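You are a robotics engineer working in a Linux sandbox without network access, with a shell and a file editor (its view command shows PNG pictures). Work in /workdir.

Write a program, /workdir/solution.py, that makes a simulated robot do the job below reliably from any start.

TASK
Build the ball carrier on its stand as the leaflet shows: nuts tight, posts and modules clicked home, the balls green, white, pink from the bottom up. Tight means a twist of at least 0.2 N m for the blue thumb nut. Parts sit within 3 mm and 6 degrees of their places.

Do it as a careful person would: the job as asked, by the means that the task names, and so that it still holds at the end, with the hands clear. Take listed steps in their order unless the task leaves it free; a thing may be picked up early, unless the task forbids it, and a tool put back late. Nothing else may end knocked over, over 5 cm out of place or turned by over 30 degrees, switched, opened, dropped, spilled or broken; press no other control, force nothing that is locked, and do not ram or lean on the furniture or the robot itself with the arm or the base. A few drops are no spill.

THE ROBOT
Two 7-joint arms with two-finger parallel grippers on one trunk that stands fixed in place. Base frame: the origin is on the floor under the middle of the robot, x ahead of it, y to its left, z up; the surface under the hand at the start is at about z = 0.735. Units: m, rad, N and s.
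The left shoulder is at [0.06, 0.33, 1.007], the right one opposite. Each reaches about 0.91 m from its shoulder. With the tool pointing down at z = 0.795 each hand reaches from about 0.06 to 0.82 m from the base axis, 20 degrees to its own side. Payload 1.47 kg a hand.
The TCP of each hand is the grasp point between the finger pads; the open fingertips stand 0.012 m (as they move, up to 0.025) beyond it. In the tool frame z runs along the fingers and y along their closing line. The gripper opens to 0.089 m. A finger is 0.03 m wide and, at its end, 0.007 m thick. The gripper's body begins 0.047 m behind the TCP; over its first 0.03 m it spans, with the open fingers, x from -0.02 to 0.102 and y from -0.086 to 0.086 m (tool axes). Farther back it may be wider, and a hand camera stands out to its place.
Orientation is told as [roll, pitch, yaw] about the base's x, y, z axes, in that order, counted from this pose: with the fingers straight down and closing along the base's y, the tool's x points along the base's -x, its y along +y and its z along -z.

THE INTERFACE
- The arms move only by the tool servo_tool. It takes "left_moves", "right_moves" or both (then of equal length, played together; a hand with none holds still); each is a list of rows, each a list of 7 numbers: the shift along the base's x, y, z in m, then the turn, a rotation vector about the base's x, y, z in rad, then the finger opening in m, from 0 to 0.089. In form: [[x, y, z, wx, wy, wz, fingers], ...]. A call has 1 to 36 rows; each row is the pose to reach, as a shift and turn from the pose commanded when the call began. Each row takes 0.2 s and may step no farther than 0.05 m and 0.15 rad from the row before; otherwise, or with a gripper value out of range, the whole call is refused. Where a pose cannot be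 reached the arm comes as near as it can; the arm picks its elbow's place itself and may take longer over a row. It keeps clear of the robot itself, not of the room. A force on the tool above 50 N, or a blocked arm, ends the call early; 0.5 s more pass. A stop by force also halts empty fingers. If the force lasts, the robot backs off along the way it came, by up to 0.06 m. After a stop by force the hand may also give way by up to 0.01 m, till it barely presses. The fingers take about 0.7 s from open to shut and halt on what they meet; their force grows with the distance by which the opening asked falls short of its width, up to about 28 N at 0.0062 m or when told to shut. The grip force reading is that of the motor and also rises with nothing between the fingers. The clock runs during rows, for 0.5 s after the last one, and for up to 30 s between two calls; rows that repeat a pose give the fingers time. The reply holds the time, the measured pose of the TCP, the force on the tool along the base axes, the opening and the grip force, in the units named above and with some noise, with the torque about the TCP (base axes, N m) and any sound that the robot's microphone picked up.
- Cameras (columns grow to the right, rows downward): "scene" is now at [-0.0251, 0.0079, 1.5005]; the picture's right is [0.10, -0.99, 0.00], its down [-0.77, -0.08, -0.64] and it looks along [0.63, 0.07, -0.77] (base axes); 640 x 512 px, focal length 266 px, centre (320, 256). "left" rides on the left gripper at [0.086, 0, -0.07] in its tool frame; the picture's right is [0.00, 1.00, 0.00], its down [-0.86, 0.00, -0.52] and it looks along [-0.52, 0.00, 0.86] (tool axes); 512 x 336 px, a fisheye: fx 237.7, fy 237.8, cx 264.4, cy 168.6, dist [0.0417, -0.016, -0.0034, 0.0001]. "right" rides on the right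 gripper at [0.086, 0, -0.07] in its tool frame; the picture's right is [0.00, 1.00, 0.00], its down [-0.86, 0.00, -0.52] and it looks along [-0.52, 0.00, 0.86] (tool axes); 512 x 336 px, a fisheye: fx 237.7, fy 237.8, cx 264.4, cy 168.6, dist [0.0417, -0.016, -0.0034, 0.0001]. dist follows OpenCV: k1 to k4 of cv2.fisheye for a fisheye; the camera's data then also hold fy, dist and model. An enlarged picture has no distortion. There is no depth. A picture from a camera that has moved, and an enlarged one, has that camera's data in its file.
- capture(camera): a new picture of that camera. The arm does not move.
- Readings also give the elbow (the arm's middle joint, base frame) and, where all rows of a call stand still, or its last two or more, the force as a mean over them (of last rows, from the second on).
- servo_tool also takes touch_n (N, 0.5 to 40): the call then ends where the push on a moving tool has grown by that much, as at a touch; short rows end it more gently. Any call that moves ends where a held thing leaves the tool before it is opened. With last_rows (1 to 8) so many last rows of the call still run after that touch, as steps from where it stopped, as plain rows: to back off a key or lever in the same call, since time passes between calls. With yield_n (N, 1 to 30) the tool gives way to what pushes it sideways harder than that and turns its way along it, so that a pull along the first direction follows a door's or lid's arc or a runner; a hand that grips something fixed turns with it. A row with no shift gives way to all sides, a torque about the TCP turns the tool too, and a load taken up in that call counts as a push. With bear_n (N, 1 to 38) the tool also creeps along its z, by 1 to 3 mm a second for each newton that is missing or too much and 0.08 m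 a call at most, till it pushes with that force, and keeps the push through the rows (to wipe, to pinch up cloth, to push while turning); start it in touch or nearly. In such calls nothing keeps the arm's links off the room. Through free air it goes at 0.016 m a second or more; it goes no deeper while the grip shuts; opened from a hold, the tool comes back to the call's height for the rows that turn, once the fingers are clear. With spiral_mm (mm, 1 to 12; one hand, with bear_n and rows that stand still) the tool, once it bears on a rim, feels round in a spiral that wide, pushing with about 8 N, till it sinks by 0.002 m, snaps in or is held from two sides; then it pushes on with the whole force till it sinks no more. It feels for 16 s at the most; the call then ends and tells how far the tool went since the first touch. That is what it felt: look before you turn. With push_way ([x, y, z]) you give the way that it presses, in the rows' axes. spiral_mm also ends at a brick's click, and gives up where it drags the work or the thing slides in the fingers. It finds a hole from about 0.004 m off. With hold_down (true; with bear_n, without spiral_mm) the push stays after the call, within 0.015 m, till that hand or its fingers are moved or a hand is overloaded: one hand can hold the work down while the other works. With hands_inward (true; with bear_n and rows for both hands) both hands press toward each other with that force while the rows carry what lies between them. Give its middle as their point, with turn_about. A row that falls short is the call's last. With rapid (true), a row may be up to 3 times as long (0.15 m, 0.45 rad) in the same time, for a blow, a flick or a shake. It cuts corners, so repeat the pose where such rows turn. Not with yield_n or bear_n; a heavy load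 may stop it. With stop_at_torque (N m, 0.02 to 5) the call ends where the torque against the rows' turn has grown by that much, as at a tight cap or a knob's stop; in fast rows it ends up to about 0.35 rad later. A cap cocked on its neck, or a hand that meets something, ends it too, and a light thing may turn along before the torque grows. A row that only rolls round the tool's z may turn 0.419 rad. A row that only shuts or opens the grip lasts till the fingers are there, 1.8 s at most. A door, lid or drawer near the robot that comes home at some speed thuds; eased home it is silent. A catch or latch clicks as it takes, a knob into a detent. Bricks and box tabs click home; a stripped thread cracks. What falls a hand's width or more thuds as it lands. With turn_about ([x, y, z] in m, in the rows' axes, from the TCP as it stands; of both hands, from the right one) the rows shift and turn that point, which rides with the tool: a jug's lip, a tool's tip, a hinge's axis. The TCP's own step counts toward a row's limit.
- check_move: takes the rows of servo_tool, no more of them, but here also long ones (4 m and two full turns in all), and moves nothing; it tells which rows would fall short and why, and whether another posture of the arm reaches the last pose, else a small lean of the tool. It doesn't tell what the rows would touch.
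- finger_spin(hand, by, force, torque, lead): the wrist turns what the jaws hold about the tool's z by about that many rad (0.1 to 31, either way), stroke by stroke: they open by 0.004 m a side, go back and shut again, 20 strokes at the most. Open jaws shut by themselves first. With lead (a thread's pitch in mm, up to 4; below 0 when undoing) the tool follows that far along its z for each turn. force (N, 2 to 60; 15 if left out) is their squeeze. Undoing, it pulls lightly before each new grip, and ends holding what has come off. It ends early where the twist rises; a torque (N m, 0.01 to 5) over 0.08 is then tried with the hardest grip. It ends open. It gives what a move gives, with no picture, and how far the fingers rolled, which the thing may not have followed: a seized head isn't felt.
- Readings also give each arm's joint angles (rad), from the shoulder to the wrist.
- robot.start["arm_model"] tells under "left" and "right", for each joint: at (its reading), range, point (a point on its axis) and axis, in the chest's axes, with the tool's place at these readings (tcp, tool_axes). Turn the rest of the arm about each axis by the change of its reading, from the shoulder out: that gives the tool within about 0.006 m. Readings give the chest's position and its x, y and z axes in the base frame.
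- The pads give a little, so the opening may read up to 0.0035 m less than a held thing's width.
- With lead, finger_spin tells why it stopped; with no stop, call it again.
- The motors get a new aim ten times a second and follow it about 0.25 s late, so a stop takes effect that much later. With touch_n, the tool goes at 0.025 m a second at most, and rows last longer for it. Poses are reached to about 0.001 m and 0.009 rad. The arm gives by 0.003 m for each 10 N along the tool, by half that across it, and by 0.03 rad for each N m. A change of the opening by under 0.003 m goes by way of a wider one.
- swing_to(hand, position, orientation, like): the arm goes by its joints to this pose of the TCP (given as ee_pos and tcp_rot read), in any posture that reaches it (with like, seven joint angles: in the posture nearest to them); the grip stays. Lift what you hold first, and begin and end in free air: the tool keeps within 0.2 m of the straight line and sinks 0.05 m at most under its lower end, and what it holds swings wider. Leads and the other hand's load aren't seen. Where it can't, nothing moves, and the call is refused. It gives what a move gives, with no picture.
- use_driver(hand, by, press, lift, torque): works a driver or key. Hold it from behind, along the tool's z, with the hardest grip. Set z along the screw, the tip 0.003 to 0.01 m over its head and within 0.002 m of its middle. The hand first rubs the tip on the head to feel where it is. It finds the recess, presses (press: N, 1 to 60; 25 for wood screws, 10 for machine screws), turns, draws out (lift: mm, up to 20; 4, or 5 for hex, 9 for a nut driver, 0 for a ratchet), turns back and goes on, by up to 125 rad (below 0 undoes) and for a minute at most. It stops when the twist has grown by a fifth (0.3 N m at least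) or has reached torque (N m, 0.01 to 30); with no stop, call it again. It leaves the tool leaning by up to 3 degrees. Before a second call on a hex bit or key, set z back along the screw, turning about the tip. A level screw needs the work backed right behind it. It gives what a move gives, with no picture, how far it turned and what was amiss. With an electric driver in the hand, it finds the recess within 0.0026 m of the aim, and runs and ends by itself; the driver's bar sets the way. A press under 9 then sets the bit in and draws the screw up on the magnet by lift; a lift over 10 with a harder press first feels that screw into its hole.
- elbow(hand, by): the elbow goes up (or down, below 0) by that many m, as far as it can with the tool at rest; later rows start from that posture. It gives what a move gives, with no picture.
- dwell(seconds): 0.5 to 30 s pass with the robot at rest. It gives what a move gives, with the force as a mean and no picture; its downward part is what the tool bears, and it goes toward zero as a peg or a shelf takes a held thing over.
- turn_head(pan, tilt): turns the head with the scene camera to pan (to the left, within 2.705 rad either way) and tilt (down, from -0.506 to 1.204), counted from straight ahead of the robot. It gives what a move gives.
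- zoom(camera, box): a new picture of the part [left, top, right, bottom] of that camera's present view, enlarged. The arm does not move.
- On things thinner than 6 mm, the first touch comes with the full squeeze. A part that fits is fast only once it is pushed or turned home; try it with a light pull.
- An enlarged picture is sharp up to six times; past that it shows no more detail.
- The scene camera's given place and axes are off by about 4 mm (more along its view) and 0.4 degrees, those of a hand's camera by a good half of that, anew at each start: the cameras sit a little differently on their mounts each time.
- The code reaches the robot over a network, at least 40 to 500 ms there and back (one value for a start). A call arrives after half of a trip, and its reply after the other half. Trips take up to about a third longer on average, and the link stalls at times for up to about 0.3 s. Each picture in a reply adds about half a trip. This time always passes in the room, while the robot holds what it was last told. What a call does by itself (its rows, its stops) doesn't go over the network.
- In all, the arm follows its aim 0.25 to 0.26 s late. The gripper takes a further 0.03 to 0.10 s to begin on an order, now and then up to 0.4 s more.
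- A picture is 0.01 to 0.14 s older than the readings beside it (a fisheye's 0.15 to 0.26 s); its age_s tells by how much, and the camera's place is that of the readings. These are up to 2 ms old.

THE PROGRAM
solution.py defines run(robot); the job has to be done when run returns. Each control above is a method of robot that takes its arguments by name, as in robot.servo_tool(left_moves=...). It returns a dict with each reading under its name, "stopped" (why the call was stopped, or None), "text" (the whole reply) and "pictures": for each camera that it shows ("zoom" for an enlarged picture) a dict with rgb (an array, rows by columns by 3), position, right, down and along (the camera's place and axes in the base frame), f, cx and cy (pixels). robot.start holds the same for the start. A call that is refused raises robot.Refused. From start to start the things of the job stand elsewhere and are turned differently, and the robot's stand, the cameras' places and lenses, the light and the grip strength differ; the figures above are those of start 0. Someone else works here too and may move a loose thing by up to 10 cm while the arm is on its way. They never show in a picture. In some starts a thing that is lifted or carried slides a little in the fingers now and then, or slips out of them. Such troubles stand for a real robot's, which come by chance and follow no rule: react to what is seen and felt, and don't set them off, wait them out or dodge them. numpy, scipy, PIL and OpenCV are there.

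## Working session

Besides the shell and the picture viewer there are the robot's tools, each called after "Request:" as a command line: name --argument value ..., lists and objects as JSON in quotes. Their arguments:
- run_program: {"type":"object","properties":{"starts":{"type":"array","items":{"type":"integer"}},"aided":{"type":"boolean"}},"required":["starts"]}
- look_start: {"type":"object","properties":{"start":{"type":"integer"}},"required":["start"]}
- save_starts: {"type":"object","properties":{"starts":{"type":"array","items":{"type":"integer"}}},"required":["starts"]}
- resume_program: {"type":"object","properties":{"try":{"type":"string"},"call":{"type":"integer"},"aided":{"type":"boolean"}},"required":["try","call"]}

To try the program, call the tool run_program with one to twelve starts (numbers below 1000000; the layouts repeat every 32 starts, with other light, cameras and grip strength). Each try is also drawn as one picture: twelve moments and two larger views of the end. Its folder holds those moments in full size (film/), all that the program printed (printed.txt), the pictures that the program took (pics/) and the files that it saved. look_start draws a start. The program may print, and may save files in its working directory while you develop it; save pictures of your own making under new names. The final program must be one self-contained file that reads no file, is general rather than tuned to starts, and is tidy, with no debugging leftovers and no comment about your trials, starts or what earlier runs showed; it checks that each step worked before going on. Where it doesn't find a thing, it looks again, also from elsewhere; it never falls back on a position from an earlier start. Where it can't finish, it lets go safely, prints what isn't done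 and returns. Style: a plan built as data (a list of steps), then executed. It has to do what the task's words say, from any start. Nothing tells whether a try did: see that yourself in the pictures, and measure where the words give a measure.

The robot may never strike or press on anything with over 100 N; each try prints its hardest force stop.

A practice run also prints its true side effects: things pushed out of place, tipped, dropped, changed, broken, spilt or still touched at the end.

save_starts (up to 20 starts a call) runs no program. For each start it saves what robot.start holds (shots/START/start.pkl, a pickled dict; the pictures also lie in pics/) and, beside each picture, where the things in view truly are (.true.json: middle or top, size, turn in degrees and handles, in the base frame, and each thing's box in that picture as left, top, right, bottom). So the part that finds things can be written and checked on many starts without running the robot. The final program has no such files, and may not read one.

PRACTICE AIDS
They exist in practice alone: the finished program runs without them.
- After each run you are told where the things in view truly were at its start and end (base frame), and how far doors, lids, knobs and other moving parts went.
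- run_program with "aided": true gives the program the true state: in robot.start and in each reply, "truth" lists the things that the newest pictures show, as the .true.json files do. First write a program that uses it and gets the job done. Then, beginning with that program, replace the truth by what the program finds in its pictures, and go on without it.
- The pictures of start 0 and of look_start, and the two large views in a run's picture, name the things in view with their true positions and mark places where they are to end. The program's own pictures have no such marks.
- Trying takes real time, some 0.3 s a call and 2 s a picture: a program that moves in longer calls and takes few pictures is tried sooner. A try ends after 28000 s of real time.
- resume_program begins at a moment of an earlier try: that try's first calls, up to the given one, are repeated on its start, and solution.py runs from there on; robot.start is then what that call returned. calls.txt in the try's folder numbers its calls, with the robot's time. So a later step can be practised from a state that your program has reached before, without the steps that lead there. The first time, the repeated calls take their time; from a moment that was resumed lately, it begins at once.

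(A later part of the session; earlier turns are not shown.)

```bash
cd /workdir && ls && wc -l src/*.py && cat dev/r1.py && cat dev/mk.py && cat dev/final.py
```

```text
__pycache__
dev
pics
runs
shots
solution.py
src
start0
   249 src/10_geometry.py
   181 src/20_parts.py
   255 src/30_vision.py
   174 src/35_search.py
   230 src/40_arm.py
   395 src/50_world.py
    60 src/60_plan.py
   340 src/70_eyes.py
   364 src/80_handling.py
   264 src/85_choosing.py
   125 src/90_build.py
  2637 total
import random
STOP=99; DROP=0.0; LOOSE=0.0
_H={'row':None,'rng':None,'b':None}
_grip=Handler.grip
def _grip2(self,move):
    hold=_grip(self,move)
    _H['row']=_H['rng'].randint(3,34) if _H['rng'].random()<DROP*(0.5 if 'ball' in hold.thing.name else 1) else None
    return hold
Handler.grip=_grip2
_lead=Mover.lead
def _lead2(self,arm,way):
    k,hold=_H['row'],_H['b'].handler.hold
    if hold and k is not None:
        _H['row']=None; k=min(k,len(way)-2); rows=[]
        for i,t in enumerate(way[:k+2]):
            rows.append([*map(float,t[:3,3]-arm.aim[:3,3]),*map(float,turn_between(arm.aim,t)),arm.opening if i<k else min(OPEN,arm.width+0.012)])
        if max(length(np.array(r[3:6])) for r in rows)<2.8:
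            log('DROP',hold.thing.name,k,way[k]@hold.pose); print('test drop',hold.thing.name,end='; ')
            self.link.call('servo_tool',**{arm.side+'_moves':rows}); arm.aim=arm.tool; arm.opening=rows[-1][-1]
            raise Trouble('test drop')
    _lead(self,arm,way)
Mover.lead=_lead2
_click=Handler.click
def _click2(self,hold,step,place,attempt):
    if attempt==0 and _H['rng'].random()<LOOSE:
        c=self.link.clicks
        if self.lower(hold,place,2.5*MM)<3.4*MM and self.link.clicks==c: log('LOOSE',hold.thing.name); print('test loose',hold.thing.name,end='; '); return True
        if self.link.clicks>c: return True
    return _click(self,hold,step,place,attempt)
Handler.click=_click2
def run(robot):
    b=_H['b']=Builder(robot); i=-1; _H['rng']=random.Random(float(robot.start['left_ee_pos'][0])+LAST)
    skipped=[]; un=b.unfinished; b.unfinished=lambda:[s for s in un() if s not in skipped]
    try:
        b.persist(b.lookout.survey)
        for _ in range(40):
            if not b.unfinished() or PLAN.index(b.unfinished()[0])>=STOP: break
            i=PLAN.index(b.unfinished()[0])
            log('=== STEP',i,PLAN[i].part,'real',round(time.time()-_L['t0']))
            pickle.dump([(t.name,t.frame,t.state) for t in b.world.things],open('world%02d.pkl'%i,'wb'))
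            try: b.persist(b.advance,PLAN[i])
            except Trouble as e:
                pickle.dump([(t.name,t.frame,t.state,t.examined) for t in b.world.things],open('fail%02d.pkl'%i,'wb'))
                if i not in (1,2,4,5,6,7,9,16,17,18) or len(skipped)>1: raise
                print('skipped',i,e); b.handler.recover(); skipped.append(PLAN[i])
                b.world.things[:]=[t for t in b.world.things if t.state!='lost']
        print('all done')
    except Trouble as e: print('stopped at',i,e)
    except Exception:
        import traceback; log(traceback.format_exc()); print('CRASH at',i,traceback.format_exc()[-200:])
    try: b.withdraw(); b.lookout.overview()
    except Exception as e: print('end',repr(e))
    print('calls',_L['n'],'real',round(time.time()-_L['t0']),'clicks',b.link.clicks,'unheard',b.unheard)
# usage: mk.py runfile SEED [DROP LOOSE]  -> solution.py (dev build)
import sys,glob,py_compile
rf,last=sys.argv[1],int(sys.argv[2])
s='\n\n'.join(open(f).read() for f in sorted(glob.glob('/workdir/src/*.py'))+['/workdir/dev/devlog.py',rf])+f'\nLAST={last}\n'
if len(sys.argv)>3: s+=f'DROP={sys.argv[3]}\nLOOSE={sys.argv[4]}\n'
open('/workdir/solution.py','w').write(s); py_compile.compile('/workdir/solution.py',doraise=True)
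# builds the final solution.py: src/*.py without the log lines
import glob,re,ast,py_compile
s='\n\n'.join(open(f).read().rstrip('\n')+'\n' for f in sorted(glob.glob('/workdir/src/*.py')))
s=''.join(l for l in s.splitlines(True) if not re.match(r'\s*log\(',l))
s=s.replace('except self.link.robot.Refused as refusal:','except self.link.robot.Refused:')
assert 'log(' not in s.replace('np.log(','')
open('/workdir/solution.py','w').write(s); py_compile.compile('/workdir/solution.py',doraise=True)
print(len(s.splitlines()),'lines; longest',max(map(len,s.splitlines())))
```

```bash
cd /workdir && cat src/90_build.py && cat src/85_choosing.py
```

```text
# ---------------------------------------------------------------- building

MOVES = 24      # the most that one step may take, with all clearing and trying again
TROUBLES = 9    # the most that may go wrong in one step


class Builder:
    """Works through the plan."""

    def __init__(self, robot):
        self.link, self.world = Link(robot), World()
        self.mover = Mover(self.link, self.world)
        self.lookout = Lookout(self.link, self.world, self.mover)
        self.planner = Planner(self.world, self.mover.arms)
        self.handler = Handler(self.link, self.world, self.mover, self.lookout)
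        self.unheard = 0        # joints that were never heard to snap again

    def persist(self, attempt, *arguments):
        """Repeat an attempt till it tells that it is through; after a trouble, get clear first."""
        troubles, pending = 0, False
        for arm in self.mover.arms:
            arm.shunned.clear()
        for _ in range(MOVES):
            try:
                if pending:
                    self.handler.recover()
                    pending = False
                if attempt(*arguments):
                    return
            except (Trouble, self.link.robot.Refused) as trouble:
                log("TROUBLE", trouble)
                troubles, pending = troubles + 1, True
                if troubles >= TROUBLES:
                    raise Trouble(str(trouble))
        raise Trouble("it took too many moves")

    def unfinished(self):
        return [step for step in PLAN if not self.world.built(step)]

    def advance(self, step):
        """Make the next move toward a step. Tells whether another step is due after that."""
        self.secure()
        if self.unfinished()[:1] == [step]:
            self.move_toward(step)
            self.secure()
        return self.unfinished()[:1] != [step]

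    def secure(self):
        """If a joint was heard to come apart, press on the clicked parts, the latest first, till it snaps again."""
        def clicked():
            return [thing for step in PLAN[::-1] if step.joint == "click" and (thing := self.world.built(step))]

        for thing in clicked():
            top = apply(thing.frame, UP * thing.shape.high[2])
            if self.link.clicks < len(clicked()) and (touch := self.planner.touching(thing, top)):
                self.handler.press(touch)
        self.unheard += max(0, len(clicked()) - self.link.clicks)
        self.link.clicks = max(self.link.clicks, len(clicked()))

    def move_toward(self, step):
        """Look round, then mount the step's part, or make room for that, or pick up what has fallen."""
        world, handler = self.world, self.handler
        self.lookout.refresh()
        place = step.target(world)
        for thing in world.named(step.part, "loose"):
            if step.joint == "thread" and step.fits(thing.frame, place, ENGAGED / MM):
                return self.retighten(thing, step)
            if step.fits(thing.frame, place):
                thing.frame, thing.state, thing.step = place, "built", step
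                return
        move, spot = self.planner.next_move(step, self.lookout.view)
        if isinstance(move, Touch):
            log("DRAG", move.thing.name, move.arm.side, move.cost, move.thing.frame, move.tool, move.shift / MM)
            self.planner.cleared[step, move.thing] += 1
            return handler.drag(move)
        log("MOVE", move.thing.name, move.arm.side, round(np.degrees(np.arcsin((move.thing.frame @ move.pick.tool)[2, 0]))), move.cost, move.thing.frame, "to", spot, move.pick.kind)
        goal = move.thing.frame @ move.pick.tool
        try:
            hold = handler.grip(move)
            goal = (step.berth(world).frame if spot is None else spot) @ move.place.tool
            if spot is None:
                handler.mount(hold, step)
                handler.leave(hold, step)
            else:
                handler.put_down(hold, spot)
                self.planner.cleared[step, move.thing] += 1
        except (Trouble, self.link.robot.Refused):
            if move.thing.state != "lost" and not (handler.hold and not handler.hold.gripped):
                move.arm.shunned.append(goal)
            raise

    def retighten(self, nut, step):
        """Spin down a nut that sits on its stud already."""
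        nut.frame = pose(nut.frame[:3, 3])
        move = Picker(self.mover.arms, nut, self.world.cloud(nut)).best(Berth(nut.frame, spun=True))
        if move is None:
            raise Trouble("no hand can turn the nut")
        hold = self.handler.grip(move)
        self.handler.tighten(hold, step.target(self.world))
        self.handler.leave(hold, step)

    def withdraw(self):
        """Set down whatever is still held, and take both hands away."""
        handler = self.handler
        for action in (handler.recover, handler.abandon, *(partial(self.mover.park, arm) for arm in self.mover.arms)):
            try:
                action()
            except (Trouble, self.link.robot.Refused) as trouble:
                print(f"While getting clear: {trouble}.")


def run(robot):
    builder = Builder(robot)
    try:
        builder.persist(builder.lookout.survey)
        for _ in range(2 * len(PLAN)):
            for step in builder.unfinished()[:1]:
                builder.persist(builder.advance, step)
    except Trouble as trouble:
        print(f"Stopped, because {trouble}.")
    builder.withdraw()
    missing = [step.part for step in builder.unfinished()]
    print(f"Not mounted: {', '.join(missing)}." if missing else "The ball carrier is built.")
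    if builder.unheard:
        print("A post or module may not be clicked home.")
# ---------------------------------------------------------------- choosing

EASY = 2.0          # a move that costs less leaves room for error
AWKWARD = 4.5       # a move that costs more is worth some preparation
HOPELESS = 40       # a part that costs more to take is not tried
RIGHTING = 20       # what it adds to a move's cost to turn a part up
FINGER_ROOM = {"nut": 8 * MM}       # how far above the bench a small part that was turned over may be let go
ROOM = 0.045        # the clear bench that a part is best set down with, on every side


def tips(frame):
    """By how many quarter turns a pose has fallen over."""
    return int(np.digitize(tilt_of(frame), (0.5, 2)))


def rests_after(name, frame):
    """The ways to rest that are a quarter turn nearer to upright than a pose."""
    return [rest for rest in RESTS.get(name, [UPRIGHT]) if tips(resting(name, rest)) == tips(frame) - 1]


def tops_of(thing):
    """Points on which a fingertip can rest on a part: the one nearest to its middle, and others all over it."""
    skin = thing.skin
    heights = np.array([skin[close, 2].max() for close in cKDTree(skin[:, :2]).query_ball_point(skin[:, :2], 0.017)])
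    tops = skin[skin[:, 2] > heights - 1.5 * MM]
    points = [tops[length(tops - thing.middle).argmin()]]
    for _ in range(5):
        points.append(tops[length(tops[:, None] - points).min(1).argmax()])
    return [near(tops, point, 0.012).mean(0) for point in points]


class Planner:
    """Decides which hand moves which part where."""

    def __init__(self, world, arms):
        self.world, self.arms = world, arms
        self.passed = {}            # where each part lay when it was found to be out of the way
        self.cleared = Counter()    # how often each part has been set aside for each step

    def carrier(self, index):
        """The carrier as it will be when the plan has come to that step."""
        return np.vstack([self.world.one("stand").skin]
                         + [apply(step.target(self.world), SHAPES[step.part].skin) for step in PLAN[:index]])

    def cloud_at(self, index, *left_out):
        """All that will stand on the bench when the plan has come to that step."""
        return np.vstack([self.carrier(index)] + [
            thing.skin for thing in self.world.standing(*left_out)
            if thing.state == "fixed" or thing.state == "loose" and turn_of(thing.name) >= index])

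    def fetch(self, step, without=None, bound=np.inf):
        """The cheapest way to bring a part straight to the carrier; the nearer part if two are alike."""
        best, berth = None, step.berth(self.world)
        for thing in sorted(self.world.named(step.part, "loose"), key=lambda thing: length(thing.middle - berth.frame[:3, 3])):
            if thing is not without:
                picker = Picker(self.arms, thing, self.world.cloud(thing, without))
                best = picker.best(berth, best.cost - 0.5 if best else bound) or best
        return best

    def endangered(self, step):
        """Loose parts that will be hard to take once the carrier has grown, and whether each lies in its very way."""
        for thing in self.world.things:
            if thing.state != "loose" or thing.name == "post" or turn_of(thing.name) <= PLAN.index(step):
                continue
            if length(self.passed.get(thing, UP) - thing.middle) < 5 * MM:
                continue
            index = turn_of(thing.name)
            gap = thing.shape.gap(thing.frame, self.carrier(index)[len(SHAPES["stand"].skin):], 0.13)
            if gap < 8 * MM:
                yield thing, True
                continue
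            if gap < 0.13 and not (later := Picker(self.arms, thing, self.cloud_at(index, thing))).best(bound=EASY):
                now = Picker(self.arms, thing, self.world.cloud(thing)).best()
                if now and not later.best(bound=now.cost + 1):
                    yield thing, False
            self.passed[thing] = thing.middle

    def scene_of(self, step, without=None):
        """A step's part at its place, and those of its kind that are still loose."""
        return np.vstack([apply(step.target(self.world), SHAPES[step.part].skin)]
                         + [thing.skin for thing in self.world.named(step.part, "loose") if thing is not without])

    def neighbours(self, step):
        """The loose parts that lie close to a step's part or to its place, the nearest first."""
        tree = cKDTree(self.scene_of(step)[:, :2])
        distances = {thing: tree.query(thing.skin[:, :2])[0].min()
                     for thing in self.world.things if thing.state == "loose" and thing.name != "post"}
        return [thing for thing in sorted(distances, key=distances.get) if distances[thing] < 0.095]

    def preparations(self, step, cost):
        """Parts that are worth setting aside before a step of that cost, each with what that may cost."""
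        neighbours = self.neighbours(step)
        for thing in neighbours:
            if self.fetch(step, thing, min(cost - 2.5, 2 * AWKWARD)):
                yield thing, max(cost, 3 * AWKWARD)
        for thing in neighbours:
            if thing.name == step.part:
                yield thing, 1.3 * cost - 3.4
        for thing in neighbours:
            if thing.name != step.part and cost > 4 * AWKWARD:
                yield thing, cost

    def clear_spots(self, thing, step, view, cloud, rest):
        """Poses for a part that rests in that way on bare bench and well away from the work, the roomiest first."""
        stand = self.world.one("stand").frame
        grid = level_grid(stand[:3, 3] + [-0.1, 0.03, 0], (0.17, 0.44), 0.02).reshape(-1, 3)
        wider = level_grid(stand[:3, 3] + [-0.1, 0.03, 0], (0.25, 0.52), 0.01)
        tree = cKDTree(np.vstack([cloud, wider[~view.over_bench(wider) & view.shows(wider)]])[:, :2])
        work = cKDTree(np.vstack([self.carrier(len(PLAN)), self.scene_of(step, thing)])[:, :2])
        lying = resting(thing.name, rest)
        folds = folds_of(thing.name, lying)
        rim = contour(*apply(lying, thing.shape.hull).max(0)[:2], 0.01, 0.012)[0]
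        spots = []
        for yaw in np.arange(0, 2 * np.pi / folds, np.pi / 2) if folds else [0.0]:
            points = grid[:, None] + np.vstack([rim, rim / 2]) @ turn(UP * yaw).T
            bare = view.sample(np.full(len(grid), "bench"), points, 1).mean(1)
            vacated = thing.shape.distances(apply(inverse(thing.frame), points)).min(-1) < 0.02
            bare += vacated.mean(1)
            room = np.minimum(tree.query(points[..., :2])[0], 0.6 * work.query(points[..., :2])[0]).min(1)
            reach = np.max([length(grid[:, :2] - arm.shoulder[:2]) for arm in self.arms], 0)
            merit = np.minimum(room, ROOM) - 0.1 * np.maximum(reach - 0.58, 0) - 0.02 * length(grid - thing.middle)
            spots += [(merit[k], pose(grid[k], yaw)) for k in np.flatnonzero((bare > 0.85) & (room > 0.012))]
        chosen = []
        for _, frame in sorted(spots, key=lambda spot: -spot[0]):
            if all(length(frame[:3, 3] - other[:3, 3]) > 0.05 or yaw_of(frame) != yaw_of(other) for other in chosen):
                chosen.append(frame)
                yield frame @ lying

    def onward(self, thing, frame, bound):
        """The cheapest move that would take a part on from a pose: to the carrier or, if it lies, toward upright."""
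        index, best = turn_of(thing.name), None
        picker = Picker(self.arms, replace(thing, frame=frame), self.cloud_at(index, thing))
        bound = min(bound, 3 * AWKWARD + RIGHTING * (tips(frame) > 0))
        if not tips(frame) or thing.name == "post":
            return picker.best(PLAN[index].berth(self.world), bound)
        foot = [*picker.thing.middle[:2], TABLE_Z + FINGER_ROOM.get(thing.name, 0)]
        for rest, yaw in product(rests_after(thing.name, frame), np.arange(4) * np.pi / 2):
            best = picker.best(Berth(pose(foot, yaw) @ resting(thing.name, rest)), best.cost - 2 if best else bound) or best
        return best

    def aside(self, thing, step, view, bound=np.inf, rest=UPRIGHT):
        """The cheapest move to a clear spot from which a hand can later take the part on, and that spot."""
        picker = Picker(self.arms, thing, self.world.cloud(thing))
        easiest = picker.best(bound=min(bound, HOPELESS))
        if not easiest:
            return None, None
        left = tips(resting(thing.name, rest))
        tipped = tips(thing.frame) > left
        least, short = easiest.cost + RIGHTING * tipped, FINGER_ROOM.get(thing.name, 0) * tipped
        if thing.name == "post" and rest == UPRIGHT:
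            spots = [frame for frame in self.world.sockets() if self.world.vacant("post", frame, thing)]
        else:
            spots = islice(self.clear_spots(thing, step, view, picker.cloud, rest), 40)
        best = None, None
        for count, frame in enumerate(spots):
            move = picker.best(Berth(moved(frame, UP * short)), min(bound, 2 * least + 2 * AWKWARD))
            onward = move and self.onward(thing, frame, bound - move.cost)
            if onward:
                best, bound = (move, frame), move.cost + onward.cost
            if best[0] and bound < least + RIGHTING * (left > 0) + 0.5 + 0.3 * count:
                break
        return best

    def clear_away(self, thing, step, view, bound=np.inf, rest=UPRIGHT):
        """The same as aside, unless the part would stay as it is or has been moved twice for this step."""
        move, spot = self.aside(thing, step, view, bound, rest) if self.cleared[step, thing] < 2 else (None, None)
        if not move or length(apply(spot, thing.shape.hull) - apply(thing.frame, thing.shape.hull)).max() < 0.015:
            return None, None
        self.passed[thing] = apply(spot, thing.shape.middle)
        return move, spot

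    def touching(self, thing, point, shift=np.zeros(3), bound=4 * AWKWARD):
        """The cheapest way under a bound to set the closed fingertips on a point of a part and draw it along."""
        best, cloud = None, around(self.world.cloud(thing), point + shift / 2)
        for lean, yaw, arm in product((0, 15, -15, 30, -30), range(0, 360, 30), self.arms):
            axes = tool_axes(np.radians(yaw)) @ turn([0, np.radians(lean), 0])
            corner = -np.sign(round(axes[2, 0], 2)) * FINGER_HALF * MM * shift.any()
            tool = pose(point - axes @ [corner, 0, tip_reach(0)], rotation=axes)
            ends = [tool, moved(tool, shift)]
            cost = slant_cost(tool) + strain(arm, ends + [moved(end, UP * 0.02) for end in ends])
            if cost < bound:
                cost += 4 * crowding(min(clearance(arm, at, 0, cloud) for at in [tool] + glide(*ends, 0.015)))
            if cost < bound:
                cost += max(headroom_cost(arm, end, 0, cloud) for end in ends)
                best, bound = (Touch(arm, thing, tool, shift, cost), cost) if cost < bound else (best, bound)
        return best

    def slides(self, thing, view, later):
        """The level shifts by which a part can slide along, first those that leave it most room from a cloud.

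        A chassis on edge is pulled over onto its foot if there is room for that, or else only lengthwise.
        """
        shape, cloud, found = thing.shape, self.world.cloud(thing), []
        least = min(0, shape.gap(thing.frame, cloud, ROOM)) - MM
        footprint = apply(thing.frame, shape.hull[None]) * [1, 1, 0] + UP * TABLE_Z
        on_edge = thing.name == "chassis" and tips(thing.frame) == 1

        def free(shift, cloud=cloud):
            return (shape.gap(moved(thing.frame, shift), cloud, 0) >= least
                    and view.over_bench(footprint + shift + 0.02 * unit(shift)).all())

        pull = -0.035 * unit(thing.frame[:3, 2] * [1, 1, 0])
        firm = self.world.cloud(*(other for other in self.world.things if other.state == "loose"))
        if on_edge and all(free(part * pull, firm) for part in (0.5, 1, 1.5)):
            return [pull]
        for yaw in yaw_of(thing.frame) + np.arange(0, 16, 8 if on_edge else 1) * np.pi / 8:
            for shift in takewhile(free, np.arange(1, 17)[:, None] * 0.012 * turn(UP * yaw)[:, 0]):
                found.append((shape.gap(moved(thing.frame, shift), later, ROOM) - 0.1 * length(shift), shift))
        chosen = []
        for _, shift in sorted(found, key=lambda one: -one[0]):
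            if all(length(shift - other) > 0.015 + 0.2 * length(shift) for other in chosen):
                chosen.append(shift)
        return chosen[:12]

    def dragging(self, thing, step, view):
        """The best way to draw a part out into the open, unless it has been moved often for this step; or None."""
        if self.cleared[step, thing] >= 4 or thing.name in BALLS:
            return None
        best, bound, later, points = None, np.inf, self.cloud_at(turn_of(thing.name), thing), tops_of(thing)
        for rank, shift in enumerate(self.slides(thing, view, later)):
            pick = Picker(self.arms, replace(thing, frame=moved(thing.frame, shift)), later).best(bound=min(bound, HOPELESS))
            for point in points:
                cost = (pick.cost if pick else 2 * HOPELESS - 100 * length(shift)) + 0.3 * rank + 30 * length(point - points[0])
                touch = cost < bound and self.touching(thing, point, shift, min(bound - cost, 4 * AWKWARD))
                if touch:
                    best, bound = touch, cost + touch.cost
        return best

    def rescue(self, thing, step, view):
        """The move that takes a fallen part back toward upright, and the spot where it ends."""
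        if thing.name == step.part and (tilt_of(thing.frame) < 0.3 or thing.name == "post"):
            picker = Picker(self.arms, thing, self.world.cloud(thing))
            direct = picker.best(step.berth(self.world), AWKWARD)
            if direct:
                return direct, None
        for rest in dict.fromkeys([UPRIGHT, *rests_after(thing.name, thing.frame)]):
            move, spot = self.aside(thing, step, view, rest=rest)
            if move:
                return move, spot
        same = max(RESTS.get(thing.name, [UPRIGHT]), key=lambda rest: resting(thing.name, rest)[2, :3] @ thing.frame[2, :3])
        return self.clear_away(thing, step, view, rest=same)

    def next_move(self, step, view):
        """The next move or drag toward a step, with the spot on the bench where a move ends, if it ends on one."""
        for thing in self.world.things:
            if thing.state == "loose" and thing.astray:
                move, spot = self.rescue(thing, step, view)
                if move := move or self.dragging(thing, step, view):
                    return move, spot
        for thing, blocking in self.endangered(step):
            move, spot = self.clear_away(thing, step, view)
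            if move := move or blocking and self.dragging(thing, step, view):
                return move, spot
        direct = self.fetch(step)
        if direct and (direct.cost < AWKWARD or step.part == "post"):
            return direct, None
        for thing, bound in self.preparations(step, direct.cost if direct else np.inf):
            move, spot = self.clear_away(thing, step, view, bound)
            if move:
                return move, spot
        for thing in self.world.named(step.part, "loose"):
            if move := direct or self.dragging(thing, step, view):
                return move, None
        raise Trouble(f"no hand can bring the {step.part}")
```

```bash
cd /workdir && cat src/80_handling.py src/60_plan.py
```

```text
# ---------------------------------------------------------------- handling

SQUEEZE = 0.02                                           # how far short of a part's width the jaws aim
KEPT = (MM, 0.5 * MM, 0.1 * MM, 0.003, 0.003, 0.01)      # how far off a held part may be, tool axes
SLID = (3 * MM, 0.5 * MM, 3 * MM, 0.02, 0.1, 0.02)       # the same for one that has slid
STEADY = (3 * MM, 3 * MM, 1e-5, 1e-5, 1e-5, 0.01)        # how far off the carrier may be, base axes
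SEATED = 3 * MM                                          # a part that stops no higher is down
ENGAGED = 8.6 * MM                                       # a nut that stops no higher has its stud in it
THREAD_PITCH = 1.25                                      # mm
TIGHT = 0.35                                             # N m, the twist that is asked for
TIGHT_ENOUGH = 0.24                                      # N m, where the fingers can give no more
# Where a part is offered, try after try: mm from its place along the tool's x and y.
PROBES = ((0, 0), (0, 0), (1.2, 0), (-1.2, 0), (0, 0), (0, 1), (0, -1), (0, 0), (2.4, 0), (-2.4, 0), (1, 1), (-1, -1))


@dataclass
class Hold:
    """A part in a hand."""
    arm: Arm
    thing: Thing
    pose: np.ndarray        # in the tool's frame
    width: float
    origin: np.ndarray      # where it stood, clear of what overhung it
    way_up: list            # the tool's poses that lift it from there; none once it is up

    @property
    def load(self):
        return self.thing.shape, self.pose

    @property
    def frame(self):
        return self.arm.tool @ self.pose

    @property
    def gripped(self):
        return abs(self.arm.width - self.width) < 3 * MM

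    def tool_for(self, frame):
        return frame @ inverse(self.pose)

    def aim_for(self, point):
        """The aim that brings the part's foot to a point without turning the tool."""
        arm = self.arm
        return moved(arm.aim, point - arm.aim[:3, 3] - arm.tool[:3, :3] @ self.pose[:3, 3])

    def height(self, place):
        """How far the part stands above a place."""
        return (apply(self.frame, self.thing.shape.middle) - apply(place, self.thing.shape.middle))[2]

    def check(self):
        if not self.gripped:
            raise Trouble(f"the {self.thing.name} has left the hand")


class Handler:
    """Takes parts, carries them and lets them go."""

    def __init__(self, link, world, mover, lookout):
        self.link, self.world, self.mover, self.lookout = link, world, mover, lookout
        self.hold = None

    def grip(self, move):
        """Look at a part from close by and close the jaws on it."""
        arm, thing = move.arm, move.thing
        arm.opening = move.opening
        self.mover.travel(arm, backed(thing.frame @ move.pick.tool, LOOK_BACK))
        if not self.lookout.inspect(arm, thing):
            thing.state = "lost"
            raise Trouble(f"the {thing.name} is not where it was")
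        tool = thing.frame @ move.pick.tool
        cloud = around(self.world.cloud(thing), thing.middle)
        shift = way_out(thing, cloud)[0]
        cost, opening = pick_cost(arm, thing, move.pick, cloud, shift)
        if cost > move.cost + 4 or length(turn_between(arm.tool, tool)) > 0.3:
            raise Trouble(f"the {thing.name} lies otherwise than was planned for")
        arm.opening = opening
        between = apply(inverse(tool), thing.skin)
        reach = tip_reach(opening) - between[np.abs(between[:, 0]) < 0.02, 2].min()
        start, before = backed(tool, LOOK_BACK), backed(tool, min(LOOK_BACK, reach + 8 * MM))
        if (arm.follow(glide(arm.aim, start, 0.02) + glide(start, before, 0.015), still=1)
                or arm.slide(tool, 0.005, still=1, touch_n=4)) and length(arm.tool[:3, 3] - tool[:3, 3]) > 2.5 * MM:
            raise Trouble(f"a finger met something on its way to the {thing.name}")
        arm.set_fingers(move.pick.width - SQUEEZE)
        log("closed", arm.width / MM, move.pick.width / MM, arm.reading("finger_force"), (arm.tool[:3, 3] - tool[:3, 3]) / MM, "elbow", (arm.reading("elbow") - arm.posture(arm.tool).elbow) / MM)
        if not -4.5 * MM < arm.width - move.pick.width < 2 * MM:
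            raise Trouble(f"the jaws did not close on the {thing.name}")
        in_hand, symmetry = inverse(arm.tool) @ thing.frame, move.pick.tool @ inverse(move.place.tool)
        in_hand[1, 3] = inverse(move.pick.tool)[1, 3]
        corners = [UP * SKIM, shift + UP * SKIM] * int(shift.any()) + [shift + UP * LIFT]
        way_up = resampled([arm.aim] + [moved(arm.aim, corner) for corner in corners], 0.008)
        self.hold = Hold(arm, thing, in_hand @ symmetry, arm.width, moved(thing.frame, shift) @ symmetry, way_up)
        thing.state = "held"
        return self.hold

    def carry(self, hold, tool):
        """Take a part somewhere, and see there how it sits in the hand."""
        arm = hold.arm
        way = self.mover.way(arm, [arm.aim, *hold.way_up][-1], tool, hold.load)
        if hold.way_up and hold.thing.examined:
            self.free(hold)
        way, hold.way_up = hold.way_up + way, []
        self.mover.lead(arm, way)
        self.review(hold)

    def free(self, hold):
        """Lift a fallen part gently, and let it be if it is caught on something."""
        arm, start = hold.arm, hold.arm.aim
        if arm.follow(hold.way_up, touch_n=10) and hold.gripped:
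            arm.shunned.append(start)
            arm.slide(start, 0.005, touch_n=4)
            self.let_go(hold, hold.frame, "lost")
            raise Trouble(f"the {hold.thing.name} is caught on something")
        hold.way_up = []
        hold.check()

    def review(self, hold):
        """See how a part sits in the hand."""
        arm, shape, others = hold.arm, hold.thing.shape, self.world.others()
        hold.check()
        if hold.thing.name in BALLS:
            return
        skin = apply(hold.frame, shape.skin)
        views = [arm.look(near(skin, arm.tool[:3, 3], 0.075), 16)]
        if hold.thing.name == "post":
            views.append(arm.look(skin[shape.skin[:, 2] < 0.075], 8))
        kept, share = fit(views, shape, hold.frame, KEPT, others, (2, 1.2, 1.2), arm.tool[:3, :3])
        slid, slid_share = fit(views, shape, hold.frame, SLID, others, (6, 4, 3, 2, 1.2, 1.2), arm.tool[:3, :3])
        log("review", hold.frame, "kept", share, kept, "slid", slid_share, slid, arm.width / MM)
        if max(share, slid_share) > 0.25:
            hold.pose = inverse(arm.tool) @ (kept if share > 0.6 * slid_share else slid)

    def let_go(self, hold, frame, state):
        """Open the jaws as far as there is room for, and draw the hand back."""
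        arm, cloud = hold.arm, around(self.world.cloud(), frame[:3, 3])
        hold.thing.frame, hold.thing.state, self.hold = frame, state, None
        openings = [min(hold.width + MM + spare, OPEN) for spare in (LET_GO, 0.012, 0.018)]
        roomy = [opening for opening in openings
                 if all(clearance(arm, backed(arm.aim, back), opening, cloud, enough=6 * MM) > 5 * MM for back in (0, 0.025, 0.05))]
        arm.set_fingers(max(arm.width, openings[0], *roomy))
        arm.slide(backed(arm.aim, LOOK_BACK), 0.012, still=1)

    def offer(self, hold, place, height, probe=(0, 0)):
        """Bring a part upright over a place, and down to that height. Gives the place as it is aimed at."""
        arm = hold.arm
        aimed = moved(place, arm.tool[:3, :2] @ np.multiply(probe, MM) * [1, 1, 0])
        level = max(height, hold.height(place))
        arm.slide(hold.tool_for(moved(aimed, UP * level)), 0.015, still=1)
        arm.slide(hold.aim_for(aimed[:3, 3] + UP * height), 0.005, still=1, touch_n=3)
        log("above", hold.frame, aimed)
        return aimed

    def lower(self, hold, place, height, touch=3):
        """Go straight down till the part is at that height above a place, or touches. Gives its height."""
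        arm = hold.arm
        drop = hold.height(place) - height
        arm.slide(moved(arm.aim, -UP * drop), max(drop / 35, 1.2 * MM), touch_n=touch)
        log("lowered", hold.height(place) / MM, hold.frame, arm.reading("contact_force"), arm.reading("moment"))
        hold.check()
        return hold.height(place)

    def lift_off(self, hold, place, height):
        """Draw a part straight up to that height above a place."""
        hold.arm.slide(moved(hold.arm.aim, UP * max(0, height - hold.height(place))), 0.005)

    def feel(self, hold, push):
        """Rub a part round in a small spiral on what it has met, till it sinks in."""
        hold.arm.follow([hold.arm.aim] * 6, bear_n=push, push_way=[0, 0, -1], spiral_mm=3)
        log("pressed", hold.frame, hold.arm.reading("contact_force"))
        hold.check()

    def put_down(self, hold, frame):
        """Set a part down on the bench or in its holder."""
        thing = hold.thing
        plugged = thing.name == "post" and tilt_of(frame) < 0.1
        for probe in PROBES if plugged else PROBES[:1]:
            self.carry(hold, hold.tool_for(moved(frame, UP * LIFT)))
            self.offer(hold, frame, 13 * MM, probe)
            if self.lower(hold, frame, -4 * MM) > 2 * SEATED and plugged:
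                self.feel(hold, 2)
                self.lower(hold, frame, -4 * MM)
            if hold.height(frame) < 2 * SEATED or not plugged:
                break
            self.lift_off(hold, frame, 0.02)
        unsure = thing.astray and not plugged or hold.height(frame) > 2 * SEATED
        thing.examined = False
        self.let_go(hold, frame, "lost" if unsure else "loose")

    def stations(self, hold, berth):
        """Poses from which a hand that holds a part may measure the base round its berth."""
        arm, cloud = hold.arm, around(self.world.cloud(), berth.frame[:3, 3])
        hover = hold.tool_for(moved(berth.frame, UP * berth.hover))
        long = hold.thing.shape.radius > 0.1
        shifts = [(0, -0.075), (0, 0.075)] if long else [(-0.04, 0), (-0.02, -0.045), (-0.02, 0.045)]

        def cost(tool):
            return strain(arm, [tool]) + crowding(clearance(arm, tool, arm.width, cloud, hold.load) - 0.012)

        beside = [min((moved(hover, hover[:3, :2] @ shift * [1, 1, 0] + UP * rise) for rise in (0, 0.015, 0.03)), key=cost)
                  for shift in shifts]
        beside = sorted(beside, key=lambda tool: round(cost(tool), 0))
        beside = beside[:1] + [tool for tool in beside[1:] if cost(tool) < 20]
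        return beside if long else [hover] + [tool for tool in beside if cost(tool) < 20]

    def sight(self, hold, base, berth):
        """Carry a part to its berth, and measure the base from there with the same hand."""
        views, best = [], (0, base.frame)
        for tool in self.stations(hold, berth):
            self.carry(hold, tool)
            view = hold.arm.look(near(base.skin, berth.frame[:3, 3], 0.085), 12)
            view.jaws.append((hold.thing.shape, hold.frame))
            views.append(view)
            others = self.world.others(base)
            frame, share = fit(views, base.shape, base.frame, STEADY, others, (4, 3, 2, 1.2, 1.2))
            if share < 0.68:
                shifted = fit(views, base.shape, locate(view, base.name, base.frame, 0.018, 0.08, others)[0], LYING, others)
                frame, share = shifted if shifted[1] > share + 0.12 else (frame, share)
            log("sight", base.name, share, frame, base.frame)
            best = max(best, (share + 0.06 * len(views), frame), key=lambda one: one[0])
            if best[0] > 0.66:
                break
        if best[0] < 0.55:
            raise Trouble(f"the {base.name} could not be measured")
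        change = best[1] @ inverse(base.frame)
        for thing in self.world.things:
            if thing is base or thing.state == base.state == "built":
                thing.frame = squared(change @ thing.frame)
        if len(views) > 1:
            self.carry(hold, hold.tool_for(moved(change @ berth.frame, UP * berth.hover)))

    def mount(self, hold, step):
        """Bring a held part to its place on the carrier and join it there."""
        arm, entry = hold.arm, step.entry * MM
        for attempt, probe in enumerate(PROBES):
            self.sight(hold, self.world.one(step.base), step.berth(self.world))
            place = step.target(self.world)
            if step.joint == "thread" and tilt_of(POINTING_DOWN @ hold.pose[:3, :3]) > 0.06:
                raise Trouble(f"the {step.part} sits askew in the hand")
            self.offer(hold, place, entry + 4 * MM, probe)
            if getattr(self, step.joint)(hold, step, place, attempt):
                return
            sagged = hold.height(place) - entry
            if 1.5 * MM < sagged < 8 * MM:
                hold.pose = inverse(arm.tool) @ moved(hold.frame, -UP * sagged)
            self.lift_off(hold, place, entry + 14 * MM)
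        raise Trouble(f"the {step.part} did not go home")

    def leave(self, hold, step):
        """Let go of a part that is joined. One that has neither snapped nor come tight must be seen at its place."""
        log("seated", hold.frame, step.target(self.world))
        hold.thing.step = step
        self.let_go(hold, step.target(self.world), "built")
        if not step.fastened and not self.lookout.confirm(hold.arm, hold.thing, step):
            hold.thing.state = "lost"
            raise Trouble(f"the {step.part} is not at its place")

    def rest(self, hold, step, place, attempt):
        """Lower a part till it lies on the one below, feeling its way onto the pegs."""
        if self.lower(hold, place, -3 * MM) > SEATED:
            self.feel(hold, step.push)
        return hold.height(place) < 1.5 * SEATED

    def fall(self, hold, step, place, attempt):
        """Lower a part as far as the hand can go with it."""
        goal = step.release * MM
        limit = (step.entry - 1) * MM if step.part == "wheelset" else goal + SEATED
        if self.lower(hold, place, goal) > limit and attempt % 2 and step.part != "wheelset":
            self.feel(hold, step.push)
            self.lower(hold, place, min(goal, hold.height(place)))
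        return hold.height(place) < limit

    def click(self, hold, step, place, attempt):
        """Push a part down, each time harder, till it is heard to snap."""
        clicks, entered = self.link.clicks, (step.entry - 2) * MM
        if self.lower(hold, place, -4 * MM) > entered and self.link.clicks <= clicks and attempt % 2:
            self.feel(hold, step.push)
        for force in (7, 12):
            if self.link.clicks <= clicks and hold.height(place) < entered:
                self.lower(hold, place, -(2 + 0.6 * force) * MM, force)
        return self.link.clicks > clicks

    def thread(self, hold, step, place, attempt):
        """Set a nut on its stud and spin it down."""
        if self.lower(hold, place, 0) > ENGAGED:
            self.feel(hold, step.push)
            self.lift_off(hold, hold.frame, 2 * MM)
            if self.lower(hold, place, 0) > ENGAGED:
                return False
        self.review(hold)
        if hold.height(place) > ENGAGED + MM or tilt_of(hold.frame) > 0.08:
            return False
        self.tighten(hold, place)
        return True

    def tighten(self, hold, place):
        """Spin a nut that has its stud in it till it is tight."""
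        arm = hold.arm
        for _ in range(8):
            text = self.link.call("finger_spin", hand=arm.side, by=13, force=15, torque=TIGHT, lead=THREAD_PITCH)["text"]
            arm.aim, arm.opening = arm.tool, arm.width
            log("spun", hold.height(place) / MM, hold.frame, arm.reading("contact_force"), arm.width / MM)
            stalled = [float(torque) for torque in re.findall(r"at about (\d+\.\d+) N m", text)]
            if "rose to the torque" in text or max(stalled, default=0) >= TIGHT_ENOUGH:
                if hold.height(place) < 1.5 * SEATED:
                    return
                break
            if arm.width < hold.width:
                break
            centre = [*place[:2, 3], arm.aim[2, 3] + max(0, -hold.height(place))]
            arm.slide(pose(centre, rotation=tool_axes(yaw_and_lean(arm.aim)[0])), still=1)
        self.let_go(hold, hold.frame, "lost")
        raise Trouble("the nut did not come tight")

    def drag(self, touch):
        """Draw a part along with the closed fingertips on its top, for as long as they stay up there."""
        arm, thing = touch.arm, touch.thing
        arm.set_fingers(0)
        self.mover.travel(arm, moved(touch.tool, UP * 0.02))
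        thing.state = "lost"
        if arm.slide(moved(touch.tool, -UP * 8 * MM), 1.2 * MM, touch_n=3):
            start = arm.aim
            for station in glide(start, moved(start, touch.shift), 0.02):
                if arm.slide(station, 0.004, bear_n=5, push_way=[0, 0, -1]) or arm.tool[2, 3] < start[2, 3] - 4 * MM:
                    break
            thing.frame = moved(thing.frame, (arm.tool - start)[:3, 3] * [1, 1, 0])
            log("dragged", touch.shift / MM, (arm.tool[:3, 3] - start[:3, 3]) / MM, arm.reading("contact_force"))
        arm.slide(moved(arm.aim, UP * LIFT), 0.005)

    def press(self, touch):
        """Push on a part with the closed fingertips, each time harder, till it is heard to snap."""
        arm, thing, tool = touch.arm, touch.thing, touch.tool
        clicks, above = self.link.clicks, moved(tool, UP * 0.02)
        arm.set_fingers(0)
        self.mover.travel(arm, above)
        for force in (3, 7, 12):
            met = arm.slide(moved(tool, -UP * (4 + 0.6 * force) * MM), 1.2 * MM, touch_n=force)
            log("press", thing.name, force, (arm.tool[:3, 3] - tool[:3, 3]) / MM)
            if self.link.clicks > clicks:
                break
        if not met and self.link.clicks <= clicks:
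            thing.state = "lost"
        arm.slide(above, 0.005)

    def recover(self):
        """After a trouble: put back what is held, and get the hands clear."""
        hold = self.hold
        if hold and hold.way_up:
            self.let_go(hold, hold.thing.frame, "loose")
        elif hold and hold.gripped:
            self.lift_off(hold, hold.frame, LIFT)
            self.put_down(hold, hold.origin)
        elif hold:
            hold.thing.frame, hold.thing.state, self.hold = hold.frame, "lost", None
        for arm in self.mover.arms:
            if not arm.parked:
                arm.set_fingers(max(arm.opening, arm.width + LET_GO))
                arm.slide(raised(arm, backed(arm.aim, 0.04), 0), 0.012)

    def abandon(self):
        """Lower a part that could not be put back till it touches something, and leave it there."""
        hold = self.hold
        if hold:
            drop = lowest(hold.thing.shape, hold.frame) + 2 * MM
            hold.arm.slide(moved(hold.arm.aim, -UP * drop), 0.005, touch_n=3)
            self.let_go(hold, hold.frame, "lost")
# -------------------------------------------------------------------- plan

@dataclass(frozen=True)
class Step:
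    """One part of the leaflet; measures are in mm."""
    part: str
    base: str           # the thing that it is aimed at
    place: tuple        # in the base's frame
    joint: str          # "rest", "click", "thread" or "fall"
    entry: float        # how far above its place it first meets the carrier
    release: float = 0  # how far above its place it is let go
    push: float = 2     # N, with which it may feel for its way in

    @property
    def fastened(self):
        return self.joint in ("click", "thread")

    def target(self, world):
        """The part's final pose, whether or not its base is in place yet."""
        base = world.one(self.base)
        frame = base.frame if base.state in ("fixed", "built") else PLAN[turn_of(self.base)].target(world)
        return frame @ pose(np.multiply(self.place, MM))

    def berth(self, world):
        return Berth(moved(self.target(world), UP * self.release * MM),
                     (self.entry - self.release + 14) * MM, self.joint == "thread")

    def fits(self, frame, place, above=3.5):
        """Whether the part, seen at that pose, is at its place or no more than so far above it."""
        middle, folds = SHAPES[self.part].middle, FOLDS.get(self.part)
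        off = (apply(frame, middle) - apply(place, middle)) / MM
        if self.part in BALLS:
            return length(off) < 13
        frame = straightened(self.part, frame)
        askew = abs(wrap(yaw_of(frame) - yaw_of(place), 2 * np.pi / folds)) if folds else 0
        return length(off[:2]) < 4 and -4 < off[2] < above and max(askew, tilt_of(frame)) < 0.12


PLAN = [
    Step("chassis", "stand", (0, 0, 22), "rest", 9, push=10),
    *[Step("wheelset", "chassis", (x, 0, -11.5), "fall", 11, 5) for x in AXLES_X],
    Step("deck", "chassis", (0, 0, 24), "rest", 22, push=10),
    *[Step("nut", "deck", (x, 0, 10), "thread", 11.6, push=5) for x in STUDS_X],
    Step("headlamp", "deck", (-116, 0, 10), "click", 6),
    Step("motor", "deck", (110, 0, 10), "click", 6),
    Step("battery", "deck", (38, 0, 10), "click", 6, push=5),
    Step("receiver", "deck", (38, 0, 34), "click", 6, push=5),
    *[Step("post", "deck", (RACK_X + x, y, 10), "click", 9.5) for x, y in SQUARE],
    Step("teal frame", "deck", (RACK_X, 0, 80), "fall", 105, 45),
    Step("purple frame", "deck", (RACK_X, 0, 162), "fall", 23, 5),
    Step("green ball", "deck", (RACK_X, 0, 10), "fall", 160, 149),
    Step("white ball", "deck", (RACK_X, 0, 62), "fall", 108, 97),
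    Step("pink ball", "deck", (RACK_X, 0, 114), "fall", 56, 45),
    Step("cross", "deck", (RACK_X, 0, 172), "fall", 13, 5),
]


def turn_of(name):
    """The index of the last step that takes a part of that name."""
    return max(index for index, step in enumerate(PLAN) if step.part == name)
```

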